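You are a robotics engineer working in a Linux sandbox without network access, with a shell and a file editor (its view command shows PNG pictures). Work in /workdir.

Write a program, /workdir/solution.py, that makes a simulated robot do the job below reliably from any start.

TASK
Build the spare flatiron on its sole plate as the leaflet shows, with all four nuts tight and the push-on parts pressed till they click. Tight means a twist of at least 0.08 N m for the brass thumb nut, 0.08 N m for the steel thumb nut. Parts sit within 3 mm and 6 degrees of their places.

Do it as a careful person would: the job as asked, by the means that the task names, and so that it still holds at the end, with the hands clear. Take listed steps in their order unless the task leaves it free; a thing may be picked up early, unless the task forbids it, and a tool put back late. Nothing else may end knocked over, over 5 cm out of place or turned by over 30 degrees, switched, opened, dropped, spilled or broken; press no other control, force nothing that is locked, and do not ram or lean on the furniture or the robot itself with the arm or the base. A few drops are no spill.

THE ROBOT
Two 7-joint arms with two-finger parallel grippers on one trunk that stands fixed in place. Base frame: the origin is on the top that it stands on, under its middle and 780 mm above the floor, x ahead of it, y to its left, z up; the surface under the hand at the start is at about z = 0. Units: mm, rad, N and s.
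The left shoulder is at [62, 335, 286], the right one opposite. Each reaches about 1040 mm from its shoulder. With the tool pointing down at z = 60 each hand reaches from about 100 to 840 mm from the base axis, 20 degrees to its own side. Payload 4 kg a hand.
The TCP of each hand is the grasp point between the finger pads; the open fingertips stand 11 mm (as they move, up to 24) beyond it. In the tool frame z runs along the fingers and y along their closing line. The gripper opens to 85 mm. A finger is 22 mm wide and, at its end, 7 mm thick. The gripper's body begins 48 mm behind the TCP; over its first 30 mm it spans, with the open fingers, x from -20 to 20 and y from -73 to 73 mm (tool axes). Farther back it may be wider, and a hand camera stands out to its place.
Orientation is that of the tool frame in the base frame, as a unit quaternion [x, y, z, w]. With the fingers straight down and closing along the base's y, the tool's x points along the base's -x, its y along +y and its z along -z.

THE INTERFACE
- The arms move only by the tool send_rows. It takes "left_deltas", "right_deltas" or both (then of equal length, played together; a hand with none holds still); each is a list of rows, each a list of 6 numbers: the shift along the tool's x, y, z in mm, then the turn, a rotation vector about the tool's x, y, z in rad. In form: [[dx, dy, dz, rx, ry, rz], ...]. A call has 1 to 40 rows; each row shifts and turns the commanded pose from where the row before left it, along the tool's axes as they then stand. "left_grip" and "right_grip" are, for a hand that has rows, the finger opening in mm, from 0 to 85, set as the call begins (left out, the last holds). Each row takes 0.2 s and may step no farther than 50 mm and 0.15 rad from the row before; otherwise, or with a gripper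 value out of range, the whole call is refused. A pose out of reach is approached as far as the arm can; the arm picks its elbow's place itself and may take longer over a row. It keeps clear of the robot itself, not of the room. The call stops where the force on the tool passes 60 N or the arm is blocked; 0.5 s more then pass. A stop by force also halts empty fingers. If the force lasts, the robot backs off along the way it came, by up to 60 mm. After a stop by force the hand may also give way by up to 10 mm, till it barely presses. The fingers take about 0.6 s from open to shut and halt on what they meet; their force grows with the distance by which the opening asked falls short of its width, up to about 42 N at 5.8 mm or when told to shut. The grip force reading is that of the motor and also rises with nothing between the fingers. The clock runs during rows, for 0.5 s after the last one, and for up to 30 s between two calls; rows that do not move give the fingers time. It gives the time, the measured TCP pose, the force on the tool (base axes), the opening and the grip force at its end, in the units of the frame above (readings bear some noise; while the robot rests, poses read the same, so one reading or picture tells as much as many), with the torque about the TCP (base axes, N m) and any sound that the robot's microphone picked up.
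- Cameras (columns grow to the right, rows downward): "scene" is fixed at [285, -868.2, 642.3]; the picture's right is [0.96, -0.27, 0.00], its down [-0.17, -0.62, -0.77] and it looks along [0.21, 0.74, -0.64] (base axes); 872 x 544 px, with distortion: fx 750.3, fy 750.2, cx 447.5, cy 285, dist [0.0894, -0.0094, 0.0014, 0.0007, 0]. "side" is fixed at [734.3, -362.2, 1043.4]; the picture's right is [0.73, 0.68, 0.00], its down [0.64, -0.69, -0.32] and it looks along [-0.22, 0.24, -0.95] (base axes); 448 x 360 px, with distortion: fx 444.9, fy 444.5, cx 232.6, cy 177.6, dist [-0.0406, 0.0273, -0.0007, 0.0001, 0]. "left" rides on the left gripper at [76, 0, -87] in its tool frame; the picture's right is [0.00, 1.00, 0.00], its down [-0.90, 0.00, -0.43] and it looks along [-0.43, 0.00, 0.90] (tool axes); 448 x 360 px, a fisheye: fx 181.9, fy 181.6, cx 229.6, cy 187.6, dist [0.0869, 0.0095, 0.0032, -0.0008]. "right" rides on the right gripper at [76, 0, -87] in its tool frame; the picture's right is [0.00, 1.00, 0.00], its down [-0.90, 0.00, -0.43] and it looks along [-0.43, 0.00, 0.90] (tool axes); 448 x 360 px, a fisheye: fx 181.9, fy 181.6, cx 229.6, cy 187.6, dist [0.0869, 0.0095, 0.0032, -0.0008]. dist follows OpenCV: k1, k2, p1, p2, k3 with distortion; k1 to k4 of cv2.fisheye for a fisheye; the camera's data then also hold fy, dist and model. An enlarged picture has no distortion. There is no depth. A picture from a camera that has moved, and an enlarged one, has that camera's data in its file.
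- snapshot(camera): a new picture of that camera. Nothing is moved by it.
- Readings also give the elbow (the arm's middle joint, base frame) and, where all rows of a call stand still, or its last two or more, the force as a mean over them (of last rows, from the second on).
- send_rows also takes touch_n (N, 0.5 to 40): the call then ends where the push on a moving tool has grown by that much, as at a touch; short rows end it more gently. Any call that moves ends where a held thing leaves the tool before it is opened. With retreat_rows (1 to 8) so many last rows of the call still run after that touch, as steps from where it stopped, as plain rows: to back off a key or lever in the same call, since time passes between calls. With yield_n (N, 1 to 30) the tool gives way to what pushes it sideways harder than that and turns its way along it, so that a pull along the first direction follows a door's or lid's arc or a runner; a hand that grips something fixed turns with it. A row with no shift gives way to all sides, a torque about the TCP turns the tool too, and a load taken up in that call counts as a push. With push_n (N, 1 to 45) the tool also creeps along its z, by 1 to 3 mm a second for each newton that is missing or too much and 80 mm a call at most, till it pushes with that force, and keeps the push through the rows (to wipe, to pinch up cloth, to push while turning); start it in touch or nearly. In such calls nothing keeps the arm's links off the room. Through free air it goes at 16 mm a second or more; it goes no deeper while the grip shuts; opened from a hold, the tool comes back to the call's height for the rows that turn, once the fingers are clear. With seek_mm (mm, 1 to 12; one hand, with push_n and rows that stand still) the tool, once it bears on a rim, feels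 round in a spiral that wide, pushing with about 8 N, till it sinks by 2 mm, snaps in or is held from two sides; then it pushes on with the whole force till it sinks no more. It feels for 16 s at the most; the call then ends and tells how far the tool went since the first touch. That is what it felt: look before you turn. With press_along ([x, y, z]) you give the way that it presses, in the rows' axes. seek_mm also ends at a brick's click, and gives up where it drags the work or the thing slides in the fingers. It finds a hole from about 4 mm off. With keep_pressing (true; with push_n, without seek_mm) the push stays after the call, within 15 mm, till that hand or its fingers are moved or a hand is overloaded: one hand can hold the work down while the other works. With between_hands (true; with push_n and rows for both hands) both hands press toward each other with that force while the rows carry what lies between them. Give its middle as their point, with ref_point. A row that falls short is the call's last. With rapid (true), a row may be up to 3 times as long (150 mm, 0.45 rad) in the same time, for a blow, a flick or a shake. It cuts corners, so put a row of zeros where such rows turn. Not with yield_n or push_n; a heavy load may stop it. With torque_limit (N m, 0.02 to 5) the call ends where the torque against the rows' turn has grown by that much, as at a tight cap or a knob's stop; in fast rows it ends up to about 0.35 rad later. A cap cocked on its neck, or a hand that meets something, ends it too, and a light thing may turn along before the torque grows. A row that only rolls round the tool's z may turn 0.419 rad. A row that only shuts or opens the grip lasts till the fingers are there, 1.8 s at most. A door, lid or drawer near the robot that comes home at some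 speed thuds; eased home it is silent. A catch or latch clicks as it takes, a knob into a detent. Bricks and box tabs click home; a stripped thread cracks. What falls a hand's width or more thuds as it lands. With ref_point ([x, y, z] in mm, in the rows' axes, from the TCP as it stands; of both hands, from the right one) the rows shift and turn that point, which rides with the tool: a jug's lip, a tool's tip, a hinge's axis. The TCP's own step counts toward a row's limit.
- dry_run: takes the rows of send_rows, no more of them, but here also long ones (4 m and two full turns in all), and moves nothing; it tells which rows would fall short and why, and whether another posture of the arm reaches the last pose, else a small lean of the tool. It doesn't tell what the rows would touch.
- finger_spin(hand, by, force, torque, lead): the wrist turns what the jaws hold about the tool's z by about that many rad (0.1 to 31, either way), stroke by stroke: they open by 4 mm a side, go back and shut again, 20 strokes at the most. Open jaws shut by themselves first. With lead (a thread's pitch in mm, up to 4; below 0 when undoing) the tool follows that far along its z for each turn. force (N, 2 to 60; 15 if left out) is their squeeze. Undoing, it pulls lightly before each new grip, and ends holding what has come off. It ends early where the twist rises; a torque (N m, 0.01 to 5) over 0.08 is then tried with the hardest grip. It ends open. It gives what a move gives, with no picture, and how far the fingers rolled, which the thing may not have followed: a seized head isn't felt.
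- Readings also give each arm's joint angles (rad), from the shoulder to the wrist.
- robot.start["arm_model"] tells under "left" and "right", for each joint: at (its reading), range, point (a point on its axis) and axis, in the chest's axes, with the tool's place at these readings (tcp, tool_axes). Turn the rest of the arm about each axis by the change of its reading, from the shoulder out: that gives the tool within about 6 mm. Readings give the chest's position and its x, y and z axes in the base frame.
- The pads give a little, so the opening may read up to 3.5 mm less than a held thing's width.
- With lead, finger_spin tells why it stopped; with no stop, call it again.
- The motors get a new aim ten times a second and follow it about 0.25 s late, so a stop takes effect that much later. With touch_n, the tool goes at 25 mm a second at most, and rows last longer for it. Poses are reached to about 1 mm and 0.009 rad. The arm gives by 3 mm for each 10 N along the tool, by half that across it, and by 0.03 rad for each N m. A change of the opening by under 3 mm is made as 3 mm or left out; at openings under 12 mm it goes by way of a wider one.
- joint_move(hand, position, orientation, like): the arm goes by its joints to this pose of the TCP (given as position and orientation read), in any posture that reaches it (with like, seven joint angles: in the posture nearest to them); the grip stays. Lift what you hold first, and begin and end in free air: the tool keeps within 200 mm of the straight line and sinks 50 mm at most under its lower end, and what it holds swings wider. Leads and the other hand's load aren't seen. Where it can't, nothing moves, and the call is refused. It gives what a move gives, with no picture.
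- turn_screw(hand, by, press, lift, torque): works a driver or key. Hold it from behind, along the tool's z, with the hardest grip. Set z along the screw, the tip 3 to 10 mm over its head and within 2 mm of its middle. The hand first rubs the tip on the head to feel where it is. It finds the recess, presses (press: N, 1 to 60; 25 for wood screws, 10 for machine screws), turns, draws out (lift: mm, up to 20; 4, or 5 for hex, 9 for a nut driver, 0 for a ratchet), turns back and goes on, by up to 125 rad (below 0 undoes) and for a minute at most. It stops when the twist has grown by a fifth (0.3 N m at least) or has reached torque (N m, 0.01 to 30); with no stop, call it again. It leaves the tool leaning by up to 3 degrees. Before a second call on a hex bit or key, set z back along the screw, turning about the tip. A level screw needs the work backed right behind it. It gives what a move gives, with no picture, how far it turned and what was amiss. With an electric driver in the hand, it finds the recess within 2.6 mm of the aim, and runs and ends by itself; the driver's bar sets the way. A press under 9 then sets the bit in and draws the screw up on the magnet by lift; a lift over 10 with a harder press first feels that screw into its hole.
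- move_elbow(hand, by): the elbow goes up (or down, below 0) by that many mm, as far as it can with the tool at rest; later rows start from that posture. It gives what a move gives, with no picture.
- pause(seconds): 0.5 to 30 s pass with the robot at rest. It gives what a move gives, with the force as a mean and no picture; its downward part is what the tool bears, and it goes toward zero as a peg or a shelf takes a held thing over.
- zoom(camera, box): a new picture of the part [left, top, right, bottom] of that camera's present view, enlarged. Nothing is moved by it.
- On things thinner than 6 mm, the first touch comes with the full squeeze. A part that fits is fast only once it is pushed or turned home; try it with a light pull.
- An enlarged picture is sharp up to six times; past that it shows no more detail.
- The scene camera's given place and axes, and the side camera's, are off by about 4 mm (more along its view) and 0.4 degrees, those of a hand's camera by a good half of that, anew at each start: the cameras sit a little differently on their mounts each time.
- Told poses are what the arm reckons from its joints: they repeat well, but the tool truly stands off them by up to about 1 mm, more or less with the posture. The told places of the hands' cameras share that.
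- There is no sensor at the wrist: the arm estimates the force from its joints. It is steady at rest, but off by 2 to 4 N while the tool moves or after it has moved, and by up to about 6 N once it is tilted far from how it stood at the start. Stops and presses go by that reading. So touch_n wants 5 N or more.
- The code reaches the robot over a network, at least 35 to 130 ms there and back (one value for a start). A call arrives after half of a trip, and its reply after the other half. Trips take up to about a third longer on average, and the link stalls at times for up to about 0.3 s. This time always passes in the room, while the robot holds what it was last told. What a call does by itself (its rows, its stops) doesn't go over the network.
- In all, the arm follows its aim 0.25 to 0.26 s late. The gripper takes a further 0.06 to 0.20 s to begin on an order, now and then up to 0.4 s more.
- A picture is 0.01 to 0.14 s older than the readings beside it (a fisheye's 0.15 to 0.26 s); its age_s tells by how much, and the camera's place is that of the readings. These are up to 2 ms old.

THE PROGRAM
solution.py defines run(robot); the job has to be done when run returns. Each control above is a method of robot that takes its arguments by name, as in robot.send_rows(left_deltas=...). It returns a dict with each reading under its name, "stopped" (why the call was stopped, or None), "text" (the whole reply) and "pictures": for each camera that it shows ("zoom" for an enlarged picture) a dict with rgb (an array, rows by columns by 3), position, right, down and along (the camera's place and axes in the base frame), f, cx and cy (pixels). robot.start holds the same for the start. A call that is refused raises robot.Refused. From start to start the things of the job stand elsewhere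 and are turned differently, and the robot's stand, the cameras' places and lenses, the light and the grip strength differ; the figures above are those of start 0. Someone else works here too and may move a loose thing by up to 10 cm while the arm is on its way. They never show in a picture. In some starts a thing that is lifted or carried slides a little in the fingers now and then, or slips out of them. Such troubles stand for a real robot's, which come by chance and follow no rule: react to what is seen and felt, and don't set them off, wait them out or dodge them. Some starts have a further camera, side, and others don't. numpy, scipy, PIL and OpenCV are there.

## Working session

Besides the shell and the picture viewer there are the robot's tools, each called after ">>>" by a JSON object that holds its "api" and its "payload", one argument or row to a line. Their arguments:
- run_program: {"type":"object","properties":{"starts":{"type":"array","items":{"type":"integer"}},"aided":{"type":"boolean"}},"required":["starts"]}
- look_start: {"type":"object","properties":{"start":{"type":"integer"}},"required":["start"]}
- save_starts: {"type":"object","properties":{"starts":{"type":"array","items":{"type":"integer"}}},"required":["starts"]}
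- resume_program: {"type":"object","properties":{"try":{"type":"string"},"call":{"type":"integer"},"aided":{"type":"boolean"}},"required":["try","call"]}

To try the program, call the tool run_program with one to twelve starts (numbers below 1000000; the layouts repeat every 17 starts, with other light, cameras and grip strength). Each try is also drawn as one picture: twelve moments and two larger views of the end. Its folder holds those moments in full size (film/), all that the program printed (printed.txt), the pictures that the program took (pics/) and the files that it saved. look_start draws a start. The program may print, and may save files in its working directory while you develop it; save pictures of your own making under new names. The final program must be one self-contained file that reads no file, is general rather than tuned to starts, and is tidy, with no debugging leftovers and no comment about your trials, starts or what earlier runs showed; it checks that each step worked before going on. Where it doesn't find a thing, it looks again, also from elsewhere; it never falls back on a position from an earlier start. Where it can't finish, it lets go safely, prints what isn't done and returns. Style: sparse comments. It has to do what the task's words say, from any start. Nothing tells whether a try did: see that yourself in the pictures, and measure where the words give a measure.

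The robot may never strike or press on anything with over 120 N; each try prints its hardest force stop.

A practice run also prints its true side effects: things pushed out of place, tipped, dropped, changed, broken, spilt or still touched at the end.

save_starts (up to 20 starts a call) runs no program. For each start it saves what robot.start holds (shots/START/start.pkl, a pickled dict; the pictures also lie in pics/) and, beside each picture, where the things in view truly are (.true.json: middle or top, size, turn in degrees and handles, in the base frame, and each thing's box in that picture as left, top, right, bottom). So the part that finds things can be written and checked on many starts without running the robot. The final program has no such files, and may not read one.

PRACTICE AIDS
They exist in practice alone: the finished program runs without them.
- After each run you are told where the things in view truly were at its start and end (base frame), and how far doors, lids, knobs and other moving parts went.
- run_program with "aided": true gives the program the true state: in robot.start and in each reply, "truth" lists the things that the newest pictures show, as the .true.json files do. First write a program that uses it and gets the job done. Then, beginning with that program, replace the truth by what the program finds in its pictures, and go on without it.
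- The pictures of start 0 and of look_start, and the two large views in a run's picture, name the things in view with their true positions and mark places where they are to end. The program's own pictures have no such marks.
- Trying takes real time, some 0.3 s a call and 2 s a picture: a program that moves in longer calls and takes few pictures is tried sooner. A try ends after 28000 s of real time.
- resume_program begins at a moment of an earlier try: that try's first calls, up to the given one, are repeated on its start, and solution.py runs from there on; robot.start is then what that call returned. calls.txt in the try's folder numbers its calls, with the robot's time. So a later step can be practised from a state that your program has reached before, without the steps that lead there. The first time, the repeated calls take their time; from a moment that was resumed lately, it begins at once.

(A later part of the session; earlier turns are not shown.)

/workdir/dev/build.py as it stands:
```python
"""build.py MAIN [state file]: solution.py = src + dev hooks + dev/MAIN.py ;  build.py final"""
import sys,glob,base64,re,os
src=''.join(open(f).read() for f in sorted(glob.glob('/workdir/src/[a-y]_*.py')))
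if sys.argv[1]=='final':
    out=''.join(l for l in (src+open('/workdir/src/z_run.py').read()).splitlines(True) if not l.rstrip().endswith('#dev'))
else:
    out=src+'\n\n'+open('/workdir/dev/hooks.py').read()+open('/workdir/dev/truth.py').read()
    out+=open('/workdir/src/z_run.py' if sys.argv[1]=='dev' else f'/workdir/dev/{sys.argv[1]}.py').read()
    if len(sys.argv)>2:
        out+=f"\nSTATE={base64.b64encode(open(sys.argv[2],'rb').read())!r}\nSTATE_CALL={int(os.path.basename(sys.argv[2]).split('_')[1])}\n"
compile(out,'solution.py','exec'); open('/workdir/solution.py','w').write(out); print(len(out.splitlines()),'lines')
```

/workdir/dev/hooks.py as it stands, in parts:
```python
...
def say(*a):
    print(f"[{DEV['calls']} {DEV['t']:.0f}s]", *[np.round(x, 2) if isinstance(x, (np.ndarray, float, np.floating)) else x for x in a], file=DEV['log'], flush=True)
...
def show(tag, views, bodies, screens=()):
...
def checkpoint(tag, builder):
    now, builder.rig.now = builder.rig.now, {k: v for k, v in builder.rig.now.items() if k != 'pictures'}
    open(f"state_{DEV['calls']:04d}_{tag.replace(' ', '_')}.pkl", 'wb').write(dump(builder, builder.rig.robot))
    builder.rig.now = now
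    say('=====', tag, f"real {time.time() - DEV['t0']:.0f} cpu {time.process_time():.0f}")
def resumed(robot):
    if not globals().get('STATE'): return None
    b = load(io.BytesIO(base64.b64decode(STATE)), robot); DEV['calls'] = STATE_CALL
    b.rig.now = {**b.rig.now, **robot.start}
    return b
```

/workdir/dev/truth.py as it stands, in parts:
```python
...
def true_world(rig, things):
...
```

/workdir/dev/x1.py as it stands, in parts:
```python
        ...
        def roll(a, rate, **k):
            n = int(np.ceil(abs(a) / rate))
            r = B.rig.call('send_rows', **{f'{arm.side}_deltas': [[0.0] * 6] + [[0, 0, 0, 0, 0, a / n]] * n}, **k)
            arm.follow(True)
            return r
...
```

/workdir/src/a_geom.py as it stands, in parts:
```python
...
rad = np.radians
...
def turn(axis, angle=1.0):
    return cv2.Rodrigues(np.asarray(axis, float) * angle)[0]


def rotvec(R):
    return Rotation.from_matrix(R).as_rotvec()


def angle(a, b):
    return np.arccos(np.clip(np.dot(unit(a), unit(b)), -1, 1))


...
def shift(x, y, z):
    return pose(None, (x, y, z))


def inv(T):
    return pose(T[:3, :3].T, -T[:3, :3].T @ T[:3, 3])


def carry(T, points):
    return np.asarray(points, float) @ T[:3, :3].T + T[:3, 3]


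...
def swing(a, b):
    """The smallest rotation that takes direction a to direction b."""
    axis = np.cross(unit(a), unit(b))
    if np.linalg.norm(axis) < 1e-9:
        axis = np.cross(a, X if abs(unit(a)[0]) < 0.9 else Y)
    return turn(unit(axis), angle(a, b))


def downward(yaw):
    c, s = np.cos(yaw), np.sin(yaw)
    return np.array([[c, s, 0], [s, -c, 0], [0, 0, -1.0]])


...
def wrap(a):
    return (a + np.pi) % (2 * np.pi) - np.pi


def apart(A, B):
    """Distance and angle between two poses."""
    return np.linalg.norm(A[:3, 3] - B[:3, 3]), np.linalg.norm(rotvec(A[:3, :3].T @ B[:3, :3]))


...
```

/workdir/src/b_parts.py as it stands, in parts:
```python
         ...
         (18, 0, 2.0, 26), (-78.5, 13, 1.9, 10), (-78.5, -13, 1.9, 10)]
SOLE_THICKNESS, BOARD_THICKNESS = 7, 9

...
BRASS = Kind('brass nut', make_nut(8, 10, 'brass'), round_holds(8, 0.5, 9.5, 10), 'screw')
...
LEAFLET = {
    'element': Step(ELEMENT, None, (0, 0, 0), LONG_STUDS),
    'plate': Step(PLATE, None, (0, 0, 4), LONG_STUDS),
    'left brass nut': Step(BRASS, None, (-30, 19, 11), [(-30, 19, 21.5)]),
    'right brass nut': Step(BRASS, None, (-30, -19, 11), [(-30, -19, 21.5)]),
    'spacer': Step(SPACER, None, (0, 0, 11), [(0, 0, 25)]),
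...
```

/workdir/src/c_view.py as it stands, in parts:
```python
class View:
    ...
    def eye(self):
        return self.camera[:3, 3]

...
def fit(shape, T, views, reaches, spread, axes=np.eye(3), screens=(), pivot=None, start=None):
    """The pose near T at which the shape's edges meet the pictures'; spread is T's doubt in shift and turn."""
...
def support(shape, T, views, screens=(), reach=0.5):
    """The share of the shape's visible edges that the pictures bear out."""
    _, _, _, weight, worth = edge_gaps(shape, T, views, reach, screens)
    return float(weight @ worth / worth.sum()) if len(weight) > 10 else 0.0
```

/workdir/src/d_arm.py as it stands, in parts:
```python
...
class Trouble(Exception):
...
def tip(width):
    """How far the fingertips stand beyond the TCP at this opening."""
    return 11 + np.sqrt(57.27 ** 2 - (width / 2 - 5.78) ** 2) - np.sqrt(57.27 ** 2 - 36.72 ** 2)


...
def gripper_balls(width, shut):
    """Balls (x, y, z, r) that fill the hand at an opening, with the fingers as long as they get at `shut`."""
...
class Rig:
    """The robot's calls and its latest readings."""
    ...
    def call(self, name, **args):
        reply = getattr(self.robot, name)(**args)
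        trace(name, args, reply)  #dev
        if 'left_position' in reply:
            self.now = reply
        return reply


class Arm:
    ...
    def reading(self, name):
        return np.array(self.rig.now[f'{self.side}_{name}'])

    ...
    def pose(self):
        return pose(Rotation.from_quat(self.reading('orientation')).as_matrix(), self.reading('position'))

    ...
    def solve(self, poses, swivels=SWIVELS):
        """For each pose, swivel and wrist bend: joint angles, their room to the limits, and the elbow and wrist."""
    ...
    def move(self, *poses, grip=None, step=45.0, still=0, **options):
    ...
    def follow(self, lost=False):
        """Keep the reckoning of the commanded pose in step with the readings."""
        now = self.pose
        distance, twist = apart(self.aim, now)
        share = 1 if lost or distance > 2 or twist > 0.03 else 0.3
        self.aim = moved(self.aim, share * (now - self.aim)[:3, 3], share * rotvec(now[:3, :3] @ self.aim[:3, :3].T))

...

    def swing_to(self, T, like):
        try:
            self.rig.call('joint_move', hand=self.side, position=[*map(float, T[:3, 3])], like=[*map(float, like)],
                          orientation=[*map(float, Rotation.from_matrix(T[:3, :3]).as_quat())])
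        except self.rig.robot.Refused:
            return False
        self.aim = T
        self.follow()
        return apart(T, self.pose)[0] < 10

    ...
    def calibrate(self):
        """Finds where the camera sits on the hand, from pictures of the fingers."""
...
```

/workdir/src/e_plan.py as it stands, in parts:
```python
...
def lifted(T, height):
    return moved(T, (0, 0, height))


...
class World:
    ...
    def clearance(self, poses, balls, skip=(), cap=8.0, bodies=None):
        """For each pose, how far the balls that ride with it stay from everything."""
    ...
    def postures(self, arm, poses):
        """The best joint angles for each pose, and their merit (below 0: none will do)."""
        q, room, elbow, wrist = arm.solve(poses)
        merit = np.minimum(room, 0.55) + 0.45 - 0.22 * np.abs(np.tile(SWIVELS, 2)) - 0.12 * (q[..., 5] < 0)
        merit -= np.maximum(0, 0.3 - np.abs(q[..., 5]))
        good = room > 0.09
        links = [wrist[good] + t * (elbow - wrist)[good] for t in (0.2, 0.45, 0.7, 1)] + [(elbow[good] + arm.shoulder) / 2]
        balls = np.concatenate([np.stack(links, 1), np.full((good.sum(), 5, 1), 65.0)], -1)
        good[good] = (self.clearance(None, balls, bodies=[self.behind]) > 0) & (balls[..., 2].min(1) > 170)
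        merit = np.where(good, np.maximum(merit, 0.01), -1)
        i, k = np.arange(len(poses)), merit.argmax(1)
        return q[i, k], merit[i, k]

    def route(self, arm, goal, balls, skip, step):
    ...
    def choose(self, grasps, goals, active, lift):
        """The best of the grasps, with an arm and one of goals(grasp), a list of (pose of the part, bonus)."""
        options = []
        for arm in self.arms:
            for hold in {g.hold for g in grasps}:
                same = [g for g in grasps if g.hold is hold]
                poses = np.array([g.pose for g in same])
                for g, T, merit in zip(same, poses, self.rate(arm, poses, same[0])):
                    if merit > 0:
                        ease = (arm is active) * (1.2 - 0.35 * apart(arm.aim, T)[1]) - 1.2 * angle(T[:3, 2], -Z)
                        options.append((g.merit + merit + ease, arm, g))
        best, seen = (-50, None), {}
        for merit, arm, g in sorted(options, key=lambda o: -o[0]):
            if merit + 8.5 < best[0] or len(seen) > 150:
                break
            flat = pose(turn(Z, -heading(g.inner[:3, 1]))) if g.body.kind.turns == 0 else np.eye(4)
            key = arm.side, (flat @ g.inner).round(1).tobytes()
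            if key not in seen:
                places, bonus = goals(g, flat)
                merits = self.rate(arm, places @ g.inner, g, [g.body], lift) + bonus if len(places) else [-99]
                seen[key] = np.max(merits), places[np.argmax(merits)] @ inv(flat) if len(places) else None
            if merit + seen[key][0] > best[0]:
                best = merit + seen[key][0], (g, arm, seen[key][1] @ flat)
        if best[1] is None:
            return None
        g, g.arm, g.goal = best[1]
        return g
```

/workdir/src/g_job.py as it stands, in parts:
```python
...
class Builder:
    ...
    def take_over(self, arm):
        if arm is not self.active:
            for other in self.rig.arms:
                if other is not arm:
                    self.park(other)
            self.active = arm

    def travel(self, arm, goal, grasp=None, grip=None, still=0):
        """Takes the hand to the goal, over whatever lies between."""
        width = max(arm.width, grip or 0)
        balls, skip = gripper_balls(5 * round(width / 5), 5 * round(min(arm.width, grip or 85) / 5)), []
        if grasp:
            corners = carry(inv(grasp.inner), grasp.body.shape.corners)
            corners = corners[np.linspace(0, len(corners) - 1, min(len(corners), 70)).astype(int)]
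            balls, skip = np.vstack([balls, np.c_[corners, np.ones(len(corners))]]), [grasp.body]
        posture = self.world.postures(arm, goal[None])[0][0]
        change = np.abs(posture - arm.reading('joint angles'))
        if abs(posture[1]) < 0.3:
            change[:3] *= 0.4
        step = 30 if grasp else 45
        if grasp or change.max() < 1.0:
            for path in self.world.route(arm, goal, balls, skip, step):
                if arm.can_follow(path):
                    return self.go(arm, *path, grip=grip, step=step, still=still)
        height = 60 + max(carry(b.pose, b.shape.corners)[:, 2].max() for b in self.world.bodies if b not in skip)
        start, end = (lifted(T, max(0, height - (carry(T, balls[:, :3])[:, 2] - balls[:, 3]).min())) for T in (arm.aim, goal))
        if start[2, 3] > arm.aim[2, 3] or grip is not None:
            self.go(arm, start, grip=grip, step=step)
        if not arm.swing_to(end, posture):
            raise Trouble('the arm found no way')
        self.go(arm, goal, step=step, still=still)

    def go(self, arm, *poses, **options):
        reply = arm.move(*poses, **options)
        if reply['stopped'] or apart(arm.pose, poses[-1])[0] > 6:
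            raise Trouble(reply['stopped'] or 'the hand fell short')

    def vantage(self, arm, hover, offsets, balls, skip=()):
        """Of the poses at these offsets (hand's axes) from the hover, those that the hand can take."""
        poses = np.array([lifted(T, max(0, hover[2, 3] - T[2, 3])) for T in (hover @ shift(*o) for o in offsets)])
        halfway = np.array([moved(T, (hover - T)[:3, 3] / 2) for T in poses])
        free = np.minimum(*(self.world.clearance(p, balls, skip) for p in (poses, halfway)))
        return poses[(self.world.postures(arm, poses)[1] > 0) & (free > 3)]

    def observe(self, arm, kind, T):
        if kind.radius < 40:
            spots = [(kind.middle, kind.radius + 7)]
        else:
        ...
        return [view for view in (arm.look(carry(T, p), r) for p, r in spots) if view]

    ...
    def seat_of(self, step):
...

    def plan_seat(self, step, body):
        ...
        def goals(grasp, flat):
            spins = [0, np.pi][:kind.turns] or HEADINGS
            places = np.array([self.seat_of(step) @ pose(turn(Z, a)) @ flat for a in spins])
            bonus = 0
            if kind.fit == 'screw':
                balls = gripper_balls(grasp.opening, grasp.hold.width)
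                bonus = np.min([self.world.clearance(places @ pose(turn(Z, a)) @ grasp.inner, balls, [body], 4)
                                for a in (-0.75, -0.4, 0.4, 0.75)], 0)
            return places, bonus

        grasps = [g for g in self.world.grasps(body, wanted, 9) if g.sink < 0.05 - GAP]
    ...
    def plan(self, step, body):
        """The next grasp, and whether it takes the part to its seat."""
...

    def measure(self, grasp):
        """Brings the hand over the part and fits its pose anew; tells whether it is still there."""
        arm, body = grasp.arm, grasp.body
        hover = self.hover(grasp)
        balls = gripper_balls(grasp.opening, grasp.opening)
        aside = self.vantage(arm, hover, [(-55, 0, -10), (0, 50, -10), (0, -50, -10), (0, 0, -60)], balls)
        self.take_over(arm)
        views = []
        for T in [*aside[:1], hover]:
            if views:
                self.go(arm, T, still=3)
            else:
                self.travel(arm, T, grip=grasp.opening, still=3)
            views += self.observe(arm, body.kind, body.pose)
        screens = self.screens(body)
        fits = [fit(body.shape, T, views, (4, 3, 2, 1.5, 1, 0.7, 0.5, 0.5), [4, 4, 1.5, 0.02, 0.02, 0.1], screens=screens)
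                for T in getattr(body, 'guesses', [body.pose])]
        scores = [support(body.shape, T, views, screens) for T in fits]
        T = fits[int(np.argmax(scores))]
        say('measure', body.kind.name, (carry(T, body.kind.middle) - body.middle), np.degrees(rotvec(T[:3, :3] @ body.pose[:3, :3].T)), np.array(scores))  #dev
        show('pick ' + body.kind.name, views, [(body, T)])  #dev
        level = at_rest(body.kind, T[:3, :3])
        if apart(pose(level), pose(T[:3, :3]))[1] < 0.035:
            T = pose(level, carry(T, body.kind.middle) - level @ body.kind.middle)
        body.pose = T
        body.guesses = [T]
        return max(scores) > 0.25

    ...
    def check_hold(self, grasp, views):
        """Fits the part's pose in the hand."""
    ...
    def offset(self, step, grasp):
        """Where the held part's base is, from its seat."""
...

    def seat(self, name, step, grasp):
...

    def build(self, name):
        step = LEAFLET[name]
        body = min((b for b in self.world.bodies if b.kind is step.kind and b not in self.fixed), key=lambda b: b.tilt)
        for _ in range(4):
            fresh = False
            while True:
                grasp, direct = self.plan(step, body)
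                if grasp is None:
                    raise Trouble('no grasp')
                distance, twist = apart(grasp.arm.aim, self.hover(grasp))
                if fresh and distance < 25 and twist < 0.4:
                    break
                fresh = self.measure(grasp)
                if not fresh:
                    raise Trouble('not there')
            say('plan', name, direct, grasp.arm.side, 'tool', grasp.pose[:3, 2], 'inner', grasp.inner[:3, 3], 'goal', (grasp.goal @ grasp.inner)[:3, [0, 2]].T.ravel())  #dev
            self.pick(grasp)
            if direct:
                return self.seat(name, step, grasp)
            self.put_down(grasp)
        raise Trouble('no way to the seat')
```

```bash
cd /workdir
python3 - <<'EOF'
p='/workdir/src/d_arm.py'; s=open(p).read()
s=s.replace('''    def swing_to(self, T, like):''','''    def roll(self, start, by, rate, grip, **options):
        """From the start pose, turns the hand about its own axis once the fingers have moved; gives how far."""
        n = int(np.ceil(abs(by) / rate))
        rows = [[0.0] * 6] + self.rows([start], 5) + [[0.0] * 5 + [float(by / n)]] * n
        reply = self.rig.call('send_rows', **{f'{self.side}_deltas': rows, f'{self.side}_grip': float(grip)}, **options)
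        self.aim = start @ pose(turn(Z, by))
        self.follow(reply['stopped'])
        return by + wrap(rotvec(start[:3, :3].T @ self.pose[:3, :3])[2] - by), reply['stopped']

    def raise_elbow(self, height):
        sag = height - self.reading('elbow')[2]
        if sag > 30:
            self.rig.call('move_elbow', hand=self.side, by=float(sag))
            self.follow()

    def swing_to(self, T, like):''')
open(p,'w').write(s)

p='/workdir/src/e_plan.py'; s=open(p).read()
s=s.replace('''        return q[i, k], merit[i, k]
''','''        return q[i, k], merit[i, k], elbow[i, k]
''')
s=s.replace("ease = (arm is active) * (1.2 - 0.35 * apart(arm.aim, T)[1]) - 1.2 * angle(T[:3, 2], -Z)",
"ease = (arm is active) * (1.2 - 0.35 * apart(arm.aim, T)[1]) - 1.2 * angle(T[:3, 2], -Z)\n                        ease += 2.5 * (arm is self.arms[0])")
open(p,'w').write(s)

p='/workdir/src/g_job.py'; s=open(p).read()
s=s.replace('''        posture = self.world.postures(arm, goal[None])[0][0]
''','''        self.mind_elbow(arm)
        posture = self.world.postures(arm, goal[None])[0][0]
''')
s=s.replace('''    def go(self, arm, *poses, **options):''','''    def mind_elbow(self, arm):
        arm.raise_elbow(self.world.postures(arm, arm.aim[None])[2][0, 2])

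    def go(self, arm, *poses, **options):''')
s=s.replace('''            bonus = 0
            if kind.fit == 'screw':
                balls = gripper_balls(grasp.opening, grasp.hold.width)
                bonus = np.min([self.world.clearance(places @ pose(turn(Z, a)) @ grasp.inner, balls, [body], 4)
                                for a in (-0.75, -0.4, 0.4, 0.75)], 0)
            return places, bonus
''','''            return places, 0
''')
s=s.replace('''    def build(self, name):''','''    # Tightening

    def plan_strokes(self, body, hub, balls):
        """The arm, the first heading and the length of the longest strokes that meet nothing."""
        yaws = np.arange(63) * 2 * np.pi / 63
        poses = np.array([pose(downward(-a), hub) for a in yaws])
        free = np.min([self.world.clearance(p, balls, [body]) for p in (poses, poses + shift(0, 0, 12) - np.eye(4))], 0) > 2
        options = []
        for arm in self.rig.arms:
            q, room = (v[:, 0] for v in arm.solve(poses, [0.0])[:2])
            good = np.tile(free & (room > 0.45), 2)
            for k in range(len(yaws)):
                n = min(np.argmin(np.r_[good[k:], False]) - 1, 28)
                merit = n + 12 * (arm is self.rig.arms[0]) - abs(q[(k + n // 2) % len(yaws), 6])
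                if n > 5:
                    options.append((merit, arm, -yaws[k], n * yaws[1]))
        if not options:
            raise Trouble('there is no room to turn the nut')
        return max(options, key=lambda o: o[0])[1:]

    def inspect(self, arm, body, hover, spread):
        """Fits a part's pose from pictures taken at and beside the hover pose."""
        balls = gripper_balls(5 * round(arm.width / 5), 25)
        views = []
        for T in [*self.vantage(arm, hover, [(-45, 0, -5), (0, 45, -5), (0, -45, -5), (0, 0, -60)], balls)[:1], hover]:
            self.travel(arm, T, still=3)
            views += self.observe(arm, body.kind, body.pose)
        screens = self.screens(body)
        T = fit(body.shape, body.pose, views, (3, 2.5, 2, 1.5, 1, 0.7, 0.5, 0.5), spread, screens=screens)
        show('inspect ' + body.kind.name, views, [(body, T)], screens)  #dev
        return T, support(body.shape, T, views, screens)

    def tighten(self, name):
        step, body = LEAFLET[name], self.built[name]
        width = step.kind.holds[0].width
        opening, level = width + 8, self.seat_of(step)[2, 3] + 2 + tip(width)
        arm, yaw, stroke = self.plan_strokes(body, np.r_[body.pose[:2, 3], level], gripper_balls(opening, width))
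        self.take_over(arm)
        say('strokes', arm.side, np.degrees(yaw), stroke)  #dev
        tight = False
        for _ in range(6):
            start = pose(downward(yaw), np.r_[body.pose[:2, 3], level])
            hover = lifted(start, step.kind.size[2] + 14)
            self.travel(arm, hover, grip=opening)
            body.pose, score = self.inspect(arm, body, hover, [2, 2, 3, 1e-3, 1e-3, 1e-3])
            height = (body.pose - self.seat_of(step))[2, 3]
            say('nut', (body.pose - self.seat_of(step))[:3, 3], score, tight)  #dev
            if tight and height < 1.8:
                return arm, start, stroke, opening
            start[:2, 3] = body.pose[:2, 3]
            self.go(arm, start, step=6)
            tight = self.screw_down(arm, start, stroke, opening, height * 2 * np.pi / THREAD)
            self.go(arm, lifted(arm.aim, hover[2, 3] - level), step=15)
        raise Trouble('the nut did not come tight')

    def screw_down(self, arm, start, stroke, opening, ahead):
        """Turns stroke by stroke, the last ones slowly, till the twist stops the hand twice running."""
        stops = 0
        while ahead > -12:
            brisk = ahead > stroke + 8 and not stops
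            rate, limit = (0.3, 0.3) if brisk else (0.08 if stops else 0.16, 0.2)
            turned, stopped = arm.roll(start, min(stroke, 1.0) if stops else stroke, rate, 0, torque_limit=limit)
            say('stroke', ahead, turned, bool(stopped), arm.reading('wrist_torque'), arm.reading('contact_force'), arm.width, arm.reading('elbow')[2])  #dev
            ahead -= turned
            stops = stops + 1 if stopped else 0
            if stopped:
                arm.move(grip=opening, still=3)
            if stops > 1 and turned < 0.6:
                return True
            arm.roll(start @ pose(turn(Z, turned)), -turned, 0.3, opening)
            self.mind_elbow(arm)
        return False

    def build(self, name):''')
open(p,'w').write(s)
p='/workdir/src/b_parts.py'; s=open(p).read()
s=s.replace("SOLE_THICKNESS, BOARD_THICKNESS = 7, 9","SOLE_THICKNESS, BOARD_THICKNESS, THREAD = 7, 9, 1.0")
open(p,'w').write(s)
EOF
cat > dev/x2.py <<'EOF'
def run(robot):
    B = resumed(robot)
    body = B.built['left brass nut']; body.shape = BRASS.shape
    body.pose = lifted(B.seat_of(LEAFLET['left brass nut']), 3.5)
    try:
        arm, start, stroke, opening = B.tighten('left brass nut')
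        checkpoint('tight', B)
        start[:2, 3] = body.pose[:2, 3]
        B.go(arm, start, step=6)
        for lim in (0.3, 0.5, 2.0, 2.0):
            turned, stopped = arm.roll(start, 1.2, 0.06, 0, torque_limit=lim)
            B.rig.call('pause', seconds=1)
            say('over', lim, turned, arm.reading('wrist_torque'), arm.reading('contact_force'), arm.width)
            arm.move(grip=opening, still=3)
            arm.roll(start @ pose(turn(Z, turned)), -turned, 0.3, opening)
            r = B.rig.call('snapshot', camera=arm.side)
            say([t['centre'] + [t['yaw']] for t in r.get('truth', []) if 'brass' in t['name'] or 'plate' in t['name']])
    except Exception:
        say(traceback.format_exc())
    checkpoint('end', B)
EOF
python3 dev/build.py x2 runs/012_start0/state_0150_end.pkl
```

```text
1504 lines
```

>>> {"api": "resume_program", "payload": {
  "try": "012_start0",
  "call": 150,
  "aided": true
}}

```text
start 0: the program ran to its end; ended at 363 s after 78 calls; force stops 0; side effects: none; picture: runs/013_start0/film.png
truly, at the start (base frame, mm): beige heating element middle [244.0, -152.0, 18.0], turned 45.0 degrees; black pressure plate middle [304.0, -212.0, 20.0], turned 45.0 degrees; white ceramic spacer middle [337.0, -335.0, 13.0], turned 78.0 degrees; blue thermostat middle [603.0, -173.0, 18.0], turned -135.0 degrees; brown terminal block middle [228.0, -281.0, 19.0], turned 79.0 degrees; shiny iron cover middle [618.0, 200.0, 29.0], turned 45.0 degrees; red iron deck middle [677.0, 125.0, 21.0], turned 45.0 degrees; brass thumb nut middle [342.0, -425.0, 7.0], turned -43.0 degrees; brass thumb nut middle [473.0, -131.0, 14.0], turned -100.0 degrees; yellow spindle middle [264.0, -375.0, 6.0], turned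 78.0 degrees; green thermal fuse middle [525.0, -243.0, 16.0], turned -163.0 degrees; steel thumb nut middle [392.0, -366.0, 15.0], turned 103.0 degrees; steel thumb nut middle [452.0, -254.0, 15.0], turned 120.0 degrees; black temperature knob middle [408.0, -141.0, 15.0], turned -61.0 degrees; red iron handle middle [749.0, -26.0, 22.0], turned -129.0 degrees; small pilot bulb middle [616.0, 16.0, 15.0], turned -102.0 degrees
truly, at the end (base frame, mm): beige heating element middle [478.0, -23.0, 18.0], turned 45.0 degrees; black pressure plate middle [479.0, -25.0, 24.0], turned 45.0 degrees; white ceramic spacer middle [337.0, -335.0, 13.0], turned 78.0 degrees; blue thermostat middle [603.0, -173.0, 18.0], turned -135.0 degrees; brown terminal block middle [228.0, -281.0, 19.0], turned 79.0 degrees; shiny iron cover middle [618.0, 200.0, 29.0], turned 45.0 degrees; red iron deck middle [677.0, 125.0, 21.0], turned 45.0 degrees; brass thumb nut middle [342.0, -425.0, 7.0], turned -43.0 degrees; brass thumb nut middle [444.0, -32.0, 33.0], turned 67.0 degrees; yellow spindle middle [264.0, -375.0, 6.0], turned 78.0 degrees; green thermal fuse middle [525.0, -243.0, 16.0], turned -163.0 degrees; steel thumb nut middle [392.0, -366.0, 15.0], turned 103.0 degrees; steel thumb nut middle [452.0, -254.0, 15.0], turned 120.0 degrees; black temperature knob middle [408.0, -141.0, 15.0], turned -61.0 degrees; red iron handle middle [749.0, -26.0, 22.0], turned -129.0 degrees; small pilot bulb middle [615.0, 14.0, 15.0], turned -113.0 degrees
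```

```bash
cd /workdir && grep -v 'views #' runs/013_start0/log.txt | cut -c1-230; grep elbow runs/013_start0/trace.txt | head -3 | cut -c1-260
```

```text
[153 229s] strokes right -222.86 1.99
[162 241s] nut [0.61 1.56 3.27] 0.74 False
[164 246s] stroke 20.53 2.0 False [-0.23 -0.07  0.12] [-1.2  0.4  0.9] 16.0 585.0
[166 251s] stroke 18.53 1.99 False [-0.07  0.2  -0.04] [ 0.8  1.8 -0.7] 14.8 592.0
[168 257s] stroke 16.53 2.0 False [-0.32 -0.03  0.01] [-1.   1.5  1.7] 16.0 595.0
[170 265s] stroke 14.54 1.99 False [-0.44  0.06 -0.05] [-0.2  2.2 -1.7] 14.8 594.1
[172 270s]    reply send_rows {'right_deltas': '9 rows', 'right_grip': 0.0, 'torque_limit': 0.3} | stopped in row 5 (right hand): the torque grew by the amount asked; the commanded pose is  | 
[172 270s] stroke 12.54 0.38 True [-0.58 -0.07 -0.03] [-1.4  2.3 -0.7] 16.0 598.2
[175 276s] stroke 12.16 1.0 False [-0.39  0.31 -0.13] [ 0.5  1.8 -0.4] 14.8 600.0
[177 281s] stroke 11.16 1.99 False [-0.28 -0.11 -0.02] [-0.5  1.  -0.8] 15.7 596.0
[179 287s]    reply send_rows {'right_deltas': '15 rows', 'right_grip': 0.0, 'torque_limit': 0.2} | stopped in row 9 (right hand): the torque grew by the amount asked; the commanded pose is  | 
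[179 287s] stroke 9.16 0.93 True [-0.08  0.24  0.04] [ 1.3 -0.3 -0.8] 15.1 599.8
[182 293s]    reply send_rows {'right_deltas': '15 rows', 'right_grip': 0.0, 'torque_limit': 0.2} | stopped in row 8 (right hand): the torque grew by the amount asked; the commanded pose is  | 
[182 293s] stroke 8.23 0.32 True [-0.26 -0.13 -0.07] [-1.2  1.2 -1.5] 14.8 599.0
[192 301s] nut [0.86 1.31 1.82] 0.78 True
[194 305s]    reply send_rows {'right_deltas': '9 rows', 'right_grip': 0.0, 'torque_limit': 0.3} | stopped in row 6 (right hand): the torque grew by the amount asked; the commanded pose is  | 
[194 305s] stroke 11.44 0.72 True [-0.22 -0.06  0.02] [-0.4 -0.3  0.1] 16.0 599.9
[197 311s]    reply send_rows {'right_deltas': '15 rows', 'right_grip': 0.0, 'torque_limit': 0.2} | stopped in row 8 (right hand): the torque grew by the amount asked; the commanded pose is  | 
[197 311s] stroke 10.71 0.37 True [-0.11 -0.01 -0.02] [-1.  -0.5  0. ] 16.0 598.1
[207 320s] nut [1.16 1.23 1.71] 0.73 True
[207 320s] ===== tight real 362 cpu 1
[210 329s] over 0.3 1.2 [-0.41 -0.07 -0.12] [-1.2  1.9  1.2] 15.1
[213 332s] [[480.0, -25.0, 24.0, 45.0], [342.0, -425.0, 7.0, -43.0], [444.0, -32.0, 34.0, -86.0]]
[215 339s] over 0.5 1.2 [-0.27 -0.14 -0.13] [-1.2  1.4  0.1] 16.0
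[218 342s] [[480.0, -24.0, 24.0, 45.0], [342.0, -425.0, 7.0, -43.0], [444.0, -32.0, 33.0, -155.0]]
[220 350s] over 2.0 1.2 [-0.23 -0.09 -0.15] [-1.   1.4  0.4] 14.8
[223 353s] [[480.0, -24.0, 24.0, 45.0], [342.0, -425.0, 7.0, -43.0], [444.0, -32.0, 33.0, 136.0]]
[225 360s] over 2.0 1.21 [-0.28  0.17 -0.27] [-0.4  0.5 -0.9] 16.0
[228 363s] [[479.0, -25.0, 24.0, 45.0], [342.0, -425.0, 7.0, -43.0], [444.0, -32.0, 33.0, 67.0]]
[228 363s] ===== end real 520 cpu 1
151 223.6 real 146 cpu 1 move_elbow {'hand': 'left', 'by': 152.7534138540052} -> None [443.3, -31.5, 83.2] [0.0, 0.0, 0.2] 23.5 [0.942, 0.757, 0.318, 1.532, -0.278, 0.894, 0.195] [235.1, 97.9, 590.1] {}
```

```bash
cd /workdir && cat > dev/x2.py <<'EOF'
def run(robot):
    B = resumed(robot)
    body = B.built['left brass nut']; arm = B.active; start = arm.aim.copy(); opening = 24
    start[:2, 3] = body.pose[:2, 3]
    try:
        for k, grip in enumerate((14, 14, 14, 14, 14, 14, 14, 0, 0, 0)):
            turned, stopped = arm.roll(start, 1.6, 0.12, grip)
            a = arm.reading('wrist_torque'); f = arm.reading('finger_force'); w = arm.width
            show('shut', B.observe(arm, BRASS, body.pose), [(body, body.pose)])
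            arm.move(still=3); b = arm.reading('wrist_torque')
            arm.move(grip=opening, still=3); c = arm.reading('wrist_torque')
            show('open', B.observe(arm, BRASS, body.pose), [(body, body.pose)])
            arm.roll(start @ pose(turn(Z, turned)), -turned, 0.3, opening)
            r = B.rig.call('snapshot', camera=arm.side)
            say('stroke', grip, f, w, turned, a, b, c, [t['centre'] + [t['yaw']] for t in r.get('truth', []) if t['centre'][1] > -100 and ('brass' in t['name'] or 'plate' in t['name'])])
            B.mind_elbow(arm)
    except Exception:
        say(traceback.format_exc())
    say([k for k in B.rig.now])
    checkpoint('end', B)
EOF
python3 dev/build.py x2 runs/013_start0/state_0228_end.pkl
```

```text
1504 lines
```

>>> {"api": "resume_program", "payload": {
  "try": "013_start0",
  "call": 228,
  "aided": true
}}

```text
start 0: the program ran to its end; ended at 455 s after 70 calls; force stops 0; side effects: none; picture: runs/014_start0/film.png
truly, at the start (base frame, mm): beige heating element middle [244.0, -152.0, 18.0], turned 45.0 degrees; black pressure plate middle [304.0, -212.0, 20.0], turned 45.0 degrees; white ceramic spacer middle [337.0, -335.0, 13.0], turned 78.0 degrees; blue thermostat middle [603.0, -173.0, 18.0], turned -135.0 degrees; brown terminal block middle [228.0, -281.0, 19.0], turned 79.0 degrees; shiny iron cover middle [618.0, 200.0, 29.0], turned 45.0 degrees; red iron deck middle [677.0, 125.0, 21.0], turned 45.0 degrees; brass thumb nut middle [342.0, -425.0, 7.0], turned -43.0 degrees; brass thumb nut middle [473.0, -131.0, 14.0], turned -100.0 degrees; yellow spindle middle [264.0, -375.0, 6.0], turned 78.0 degrees; green thermal fuse middle [525.0, -243.0, 16.0], turned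 -163.0 degrees; steel thumb nut middle [392.0, -366.0, 15.0], turned 103.0 degrees; steel thumb nut middle [452.0, -254.0, 15.0], turned 120.0 degrees; black temperature knob middle [408.0, -141.0, 15.0], turned -61.0 degrees; red iron handle middle [749.0, -26.0, 22.0], turned -129.0 degrees; small pilot bulb middle [616.0, 16.0, 15.0], turned -102.0 degrees
truly, at the end (base frame, mm): beige heating element middle [478.0, -24.0, 18.0], turned 45.0 degrees; black pressure plate middle [479.0, -26.0, 23.0], turned 44.0 degrees; white ceramic spacer middle [337.0, -335.0, 13.0], turned 78.0 degrees; blue thermostat middle [603.0, -173.0, 18.0], turned -135.0 degrees; brown terminal block middle [228.0, -281.0, 19.0], turned 79.0 degrees; shiny iron cover middle [618.0, 200.0, 29.0], turned 45.0 degrees; red iron deck middle [677.0, 125.0, 21.0], turned 45.0 degrees; brass thumb nut middle [342.0, -425.0, 7.0], turned -43.0 degrees; brass thumb nut middle [443.0, -33.0, 32.0], turned -136.0 degrees; yellow spindle middle [264.0, -375.0, 6.0], turned 78.0 degrees; green thermal fuse middle [525.0, -243.0, 16.0], turned -163.0 degrees; steel thumb nut middle [392.0, -366.0, 15.0], turned 103.0 degrees; steel thumb nut middle [452.0, -254.0, 15.0], turned 120.0 degrees; black temperature knob middle [408.0, -141.0, 15.0], turned -61.0 degrees; red iron handle middle [749.0, -26.0, 22.0], turned -129.0 degrees; small pilot bulb middle [615.0, 14.0, 15.0], turned -113.0 degrees
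```

```bash
cd /workdir && grep -v 'views #' runs/014_start0/log.txt | cut -c1-330
```

```text
[235 372s] stroke 14 3.3 14.8 1.6 [ 0.03 -0.11  0.07] [ 0.05 -0.11  0.07] [ 0.02 -0.15  0.07] [[479.0, -25.0, 24.0, 45.0], [444.0, -32.0, 33.0, -22.0]]
[242 381s] stroke 14 3.8 14.8 1.61 [-0.21 -0.01 -0.1 ] [-0.16  0.05 -0.11] [-0.15  0.02 -0.13] [[480.0, -24.0, 24.0, 45.0], [444.0, -31.0, 33.0, -112.0]]
[249 390s] stroke 14 3.8 14.8 1.61 [-0.35  0.14  0.02] [-0.27  0.17  0.04] [-0.35  0.13 -0.05] [[480.0, -24.0, 24.0, 45.0], [444.0, -31.0, 33.0, 158.0]]
[256 399s] stroke 14 3.9 14.8 1.6 [-0.25 -0.1  -0.03] [-0.26 -0.12 -0.01] [-0.23 -0.15 -0.02] [[480.0, -24.0, 24.0, 45.0], [444.0, -31.0, 32.0, 68.0]]
[263 408s] stroke 14 4.1 14.8 1.6 [-0.17 -0.33 -0.06] [-0.15 -0.33 -0.04] [-0.1  -0.43 -0.1 ] [[480.0, -24.0, 24.0, 45.0], [444.0, -31.0, 32.0, -22.0]]
[270 418s] stroke 14 16.8 15.7 1.6 [-0.08 -0.01  0.05] [-0.16 -0.07  0.1 ] [-0.08 -0.04  0.03] [[480.0, -24.0, 23.0, 45.0], [444.0, -31.0, 32.0, -99.0]]
[271 422s]    reply send_rows {'right_deltas': '16 rows', 'right_grip': 14.0} | stopped in row 14 (right hand): the held thing left the tool; the commanded pose is now th | 
[277 426s] stroke 14 5.4 16.0 1.26 [-0.16  0.06 -0.15] [-0.05 -0.01 -0.16] [-0.05  0.   -0.18] [[479.0, -24.0, 23.0, 45.0], [444.0, -31.0, 32.0, -120.0]]
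[284 435s] stroke 0 41.6 16.0 1.6 [-0.01 -0.05  0.06] [ 0.   -0.06 -0.07] [ 0.03  0.   -0.11] [[479.0, -25.0, 23.0, 44.0], [444.0, -32.0, 32.0, -135.0]]
[291 446s] stroke 0 41.6 16.0 1.6 [-0.48 -0.32 -0.02] [-0.48 -0.38 -0.09] [-0.34 -0.13 -0.03] [[479.0, -25.0, 23.0, 45.0], [444.0, -33.0, 32.0, -135.0]]
[298 455s] stroke 0 42.1 16.0 1.61 [-0.13  0.11  0.07] [-0.11  0.1  -0.08] [-0.33  0.15 -0.03] [[479.0, -26.0, 23.0, 44.0], [443.0, -33.0, 32.0, -136.0]]
[298 455s] ['stopped', 'text', 'time_s', 'left_position', 'left_orientation', 'left_contact_force', 'left_wrist_torque', 'left_width', 'left_finger_force', 'left_joint angles', 'left_elbow', 'right_position', 'right_orientation', 'right_contact_force', 'right_wrist_torque', 'right_width', 'right_finger_force', 'right_joint angle
[298 455s] ===== end real 706 cpu 1
```

```bash
cd /workdir
python3 - <<'EOF'
p='/workdir/src/g_job.py'; s=open(p).read()
a=s.index("    def screw_down("); b=s.index("    def build(self, name):")
s=s[:a]+'''    def screw_down(self, arm, start, stroke, width, ahead):
        """Runs the nut down with a light grip, then twists till two short strokes running stop at once."""
        stops = 0
        while ahead > -10:
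            if ahead > 0:
                turned, stopped = arm.roll(start, stroke, 0.3, width - 3)
            else:
                turned, stopped = arm.roll(start, 0.6 if stops else min(stroke, 1.2), 0.04 if stops else 0.1, 0, torque_limit=0.25)
                stops = stops + 1 if stopped and (turned < 0.25 or not stops) else 0
            say('stroke', ahead, turned, bool(stopped), arm.reading('wrist_torque'), arm.reading('contact_force'), arm.width, arm.reading('elbow')[2])  #dev
            if stopped or ahead <= 0:
                arm.move(grip=width + 8, still=3)
            if stops > 2:
                return True
            arm.roll(start @ pose(turn(Z, turned)), -turned, 0.3, width + 8)
            self.mind_elbow(arm)
            ahead -= turned
        return False

'''+s[b:]
s=s.replace("tight = self.screw_down(arm, start, stroke, opening, height * 2 * np.pi / THREAD)","tight = self.screw_down(arm, start, stroke, width, (height - 0.2) * 2 * np.pi / THREAD)")
s=s.replace("                return arm, start, stroke, opening\n","                return\n").replace("for _ in range(6):\n            start = pose(downward(yaw)","for _ in range(2):\n            start = pose(downward(yaw)")
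a=s.index("            fresh = False"); b=s.index("            say('plan', name")
s=s[:a]+'''            grasp, direct = self.plan(step, body)
            if grasp is None:
                raise Trouble('no grasp')
            if not self.measure(grasp):
                raise Trouble('not there')
            grasp, direct = self.plan(step, body)
            if grasp is None:
                raise Trouble('no grasp')
            distance, twist = apart(grasp.arm.aim, self.hover(grasp))
            if distance > 25 or twist > 0.4:
                self.measure(grasp, True)
'''+s[b:]
s=s.replace('''            if direct:
                return self.seat(name, step, grasp)
''','''            if direct:
                self.seat(name, step, grasp)
                checkpoint('on ' + name, self)  #dev
                return self.tighten(name) if step.kind.fit == 'screw' else None
''')
s=s.replace("    def measure(self, grasp):","    def measure(self, grasp, again=False):")
s=s.replace('''        body.pose = T
        body.guesses = [T]
''','''        if body.kind.turns == 0:
            middle = carry(T, body.kind.middle)
            R = swing(body.pose[:3, 2], T[:3, 2]) @ body.pose[:3, :3]
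            T = pose(R, middle - R @ body.kind.middle)
        body.pose = T
        body.guesses = [T]
''')
s=s.replace("    def measure(self, grasp, again=False):","    def measure(self, grasp):").replace("self.measure(grasp, True)","self.measure(grasp)")
s=s.replace("[4, 4, 1.5, 0.02, 0.02, 0.1]","[4, 4, 0.6, 0.02, 0.02, 0.1]")
open(p,'w').write(s)
EOF
cat > dev/x1.py <<'EOF'
def experiment(B, step, grasp, home):
    arm, kind = grasp.arm, step.kind
    along = [*map(float, arm.aim[:3, :3].T @ -Z)]
    extra = {} if along[2] > 0.999 else dict(press_along=along)
    if kind.fit == 'push':
        for n in (10, 20, 32, 45):
            r = arm.move(still=4, push_n=n, **extra)
            say('push', n, B.offset(step, grasp), arm.reading('contact_force'), arm.width)
            if 'click' in r['text']: break
        if kind.radius < 40:
            views = B.observe(arm, kind, arm.pose @ inv(grasp.inner))
            B.check_hold(grasp, views)
def run(robot):
    B = resumed(robot)
    if B is None:
        rig = Rig(robot)
        B = true_world(rig, robot.start['truth'])
        for arm in rig.arms: arm.calibrate()
    for name in list(LEAFLET):
        if name in B.built or not [b for b in B.world.bodies if b.kind is LEAFLET[name].kind and b not in B.fixed]: continue
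        checkpoint(name, B)
        try: B.build(name)
        except Exception:
            say(traceback.format_exc()); print(traceback.format_exc()[-300:]); break
    checkpoint('end', B)
EOF
python3 dev/build.py x1
```

```text
1513 lines
```

>>> {"api": "run_program", "payload": {
  "starts": [0,1],
  "aided": true
}}

```text
start 0: the program ran to its end; ended at 419 s after 225 calls; force stops 0; side effects: none; picture: runs/015_start0/film.png
truly, at the start (base frame, mm): beige heating element middle [244.0, -152.0, 18.0], turned 45.0 degrees; black pressure plate middle [304.0, -212.0, 20.0], turned 45.0 degrees; white ceramic spacer middle [337.0, -335.0, 13.0], turned 78.0 degrees; blue thermostat middle [603.0, -173.0, 18.0], turned -135.0 degrees; brown terminal block middle [228.0, -281.0, 19.0], turned 79.0 degrees; shiny iron cover middle [618.0, 200.0, 29.0], turned 45.0 degrees; red iron deck middle [677.0, 125.0, 21.0], turned 45.0 degrees; brass thumb nut middle [342.0, -425.0, 7.0], turned -43.0 degrees; brass thumb nut middle [473.0, -131.0, 14.0], turned -100.0 degrees; yellow spindle middle [264.0, -375.0, 6.0], turned 78.0 degrees; green thermal fuse middle [525.0, -243.0, 16.0], turned -163.0 degrees; steel thumb nut middle [392.0, -366.0, 15.0], turned 103.0 degrees; steel thumb nut middle [452.0, -254.0, 15.0], turned 120.0 degrees; black temperature knob middle [408.0, -141.0, 15.0], turned -61.0 degrees; red iron handle middle [749.0, -26.0, 22.0], turned -129.0 degrees; small pilot bulb middle [616.0, 16.0, 15.0], turned -102.0 degrees
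truly, at the end (base frame, mm): beige heating element middle [478.0, -26.0, 18.0], turned 45.0 degrees; black pressure plate middle [477.0, -26.0, 23.0], turned 44.0 degrees; white ceramic spacer middle [337.0, -335.0, 13.0], turned 78.0 degrees; blue thermostat middle [604.0, -174.0, 18.0], turned -135.0 degrees; brown terminal block middle [228.0, -282.0, 19.0], turned 79.0 degrees; shiny iron cover middle [618.0, 200.0, 29.0], turned 45.0 degrees; red iron deck middle [677.0, 125.0, 21.0], turned 45.0 degrees; brass thumb nut middle [342.0, -425.0, 7.0], turned -43.0 degrees; brass thumb nut middle [443.0, -33.0, 32.0], turned -113.0 degrees; yellow spindle middle [264.0, -375.0, 6.0], turned 78.0 degrees; green thermal fuse middle [526.0, -243.0, 16.0], turned -163.0 degrees; steel thumb nut middle [393.0, -366.0, 15.0], turned 103.0 degrees; steel thumb nut middle [452.0, -254.0, 15.0], turned 120.0 degrees; black temperature knob middle [408.0, -141.0, 15.0], turned -61.0 degrees; red iron handle middle [749.0, -26.0, 22.0], turned -129.0 degrees; small pilot bulb middle [615.0, 14.0, 15.0], turned -114.0 degrees
       ~~~~~~~^^^^^^
  File "solution.py", line 1392, in build
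    return self.tighten(name) if step.kind.fit == 'screw' else None
           ~~~~~~~~~~~~^^^^^^
  File "solution.py", line 1351, in tighten
    raise Trouble('the nut did not come tight')
<run_path>.Trouble: the nut did not come tight

start 1: the program ran to its end; ended at 96 s after 84 calls; force stops 0; side effects: iron board is still touched; picture: runs/015_start1/film.png
truly, at the start (base frame, mm): beige heating element middle [244.0, -152.0, 18.0], turned 45.0 degrees; black pressure plate middle [304.0, -212.0, 20.0], turned 45.0 degrees; white ceramic spacer middle [420.0, -222.0, 13.0], turned 174.0 degrees; blue thermostat middle [480.0, -124.0, 18.0], turned 35.0 degrees; brown terminal block middle [487.0, -285.0, 19.0], turned -176.0 degrees; shiny iron cover middle [618.0, 200.0, 29.0], turned 45.0 degrees; red iron deck middle [677.0, 125.0, 21.0], turned 45.0 degrees; brass thumb nut middle [545.0, -260.0, 5.0], turned 30.0 degrees; brass thumb nut middle [603.0, -186.0, 5.0], turned 26.0 degrees; yellow spindle middle [345.0, -121.0, 15.0], turned 179.0 degrees; green thermal fuse middle [196.0, -235.0, 16.0], turned -163.0 degrees; steel thumb nut middle [356.0, -308.0, 15.0], turned 129.0 degrees; steel thumb nut middle [400.0, -118.0, 15.0], turned 7.0 degrees; black temperature knob middle [390.0, -347.0, 15.0], turned 145.0 degrees; red iron handle middle [827.0, 90.0, 22.0], turned 88.0 degrees; small pilot bulb middle [651.0, -51.0, 15.0], turned 149.0 degrees
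truly, at the end (base frame, mm): beige heating element middle [478.0, -26.0, 18.0], turned 46.0 degrees; black pressure plate middle [478.0, -25.0, 24.0], turned 45.0 degrees; white ceramic spacer middle [420.0, -222.0, 13.0], turned 174.0 degrees; blue thermostat middle [480.0, -124.0, 18.0], turned 35.0 degrees; brown terminal block middle [487.0, -285.0, 19.0], turned -176.0 degrees; shiny iron cover middle [618.0, 200.0, 29.0], turned 45.0 degrees; red iron deck middle [677.0, 125.0, 21.0], turned 45.0 degrees; brass thumb nut middle [545.0, -260.0, 5.0], turned 30.0 degrees; brass thumb nut middle [603.0, -186.0, 5.0], turned 26.0 degrees; yellow spindle middle [345.0, -119.0, 15.0], turned 89.0 degrees; green thermal fuse middle [196.0, -235.0, 16.0], turned -163.0 degrees; steel thumb nut middle [356.0, -308.0, 15.0], turned 129.0 degrees; steel thumb nut middle [400.0, -118.0, 15.0], turned 7.0 degrees; black temperature knob middle [390.0, -347.0, 15.0], turned 145.0 degrees; red iron handle middle [827.0, 90.0, 22.0], turned 88.0 degrees; small pilot bulb middle [650.0, -53.0, 15.0], turned -117.0 degrees
le "solution.py", line 1510, in run
    try: B.build(name)
         ~~~~~~~^^^^^^
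  File "solution.py", line 1388, in build
    self.pick(grasp)
    ~~~~~~~~~^^^^^^^
  File "solution.py", line 1204, in pick
    raise Trouble('the fingers met something')
<run_path>.Trouble: the fingers met something
```

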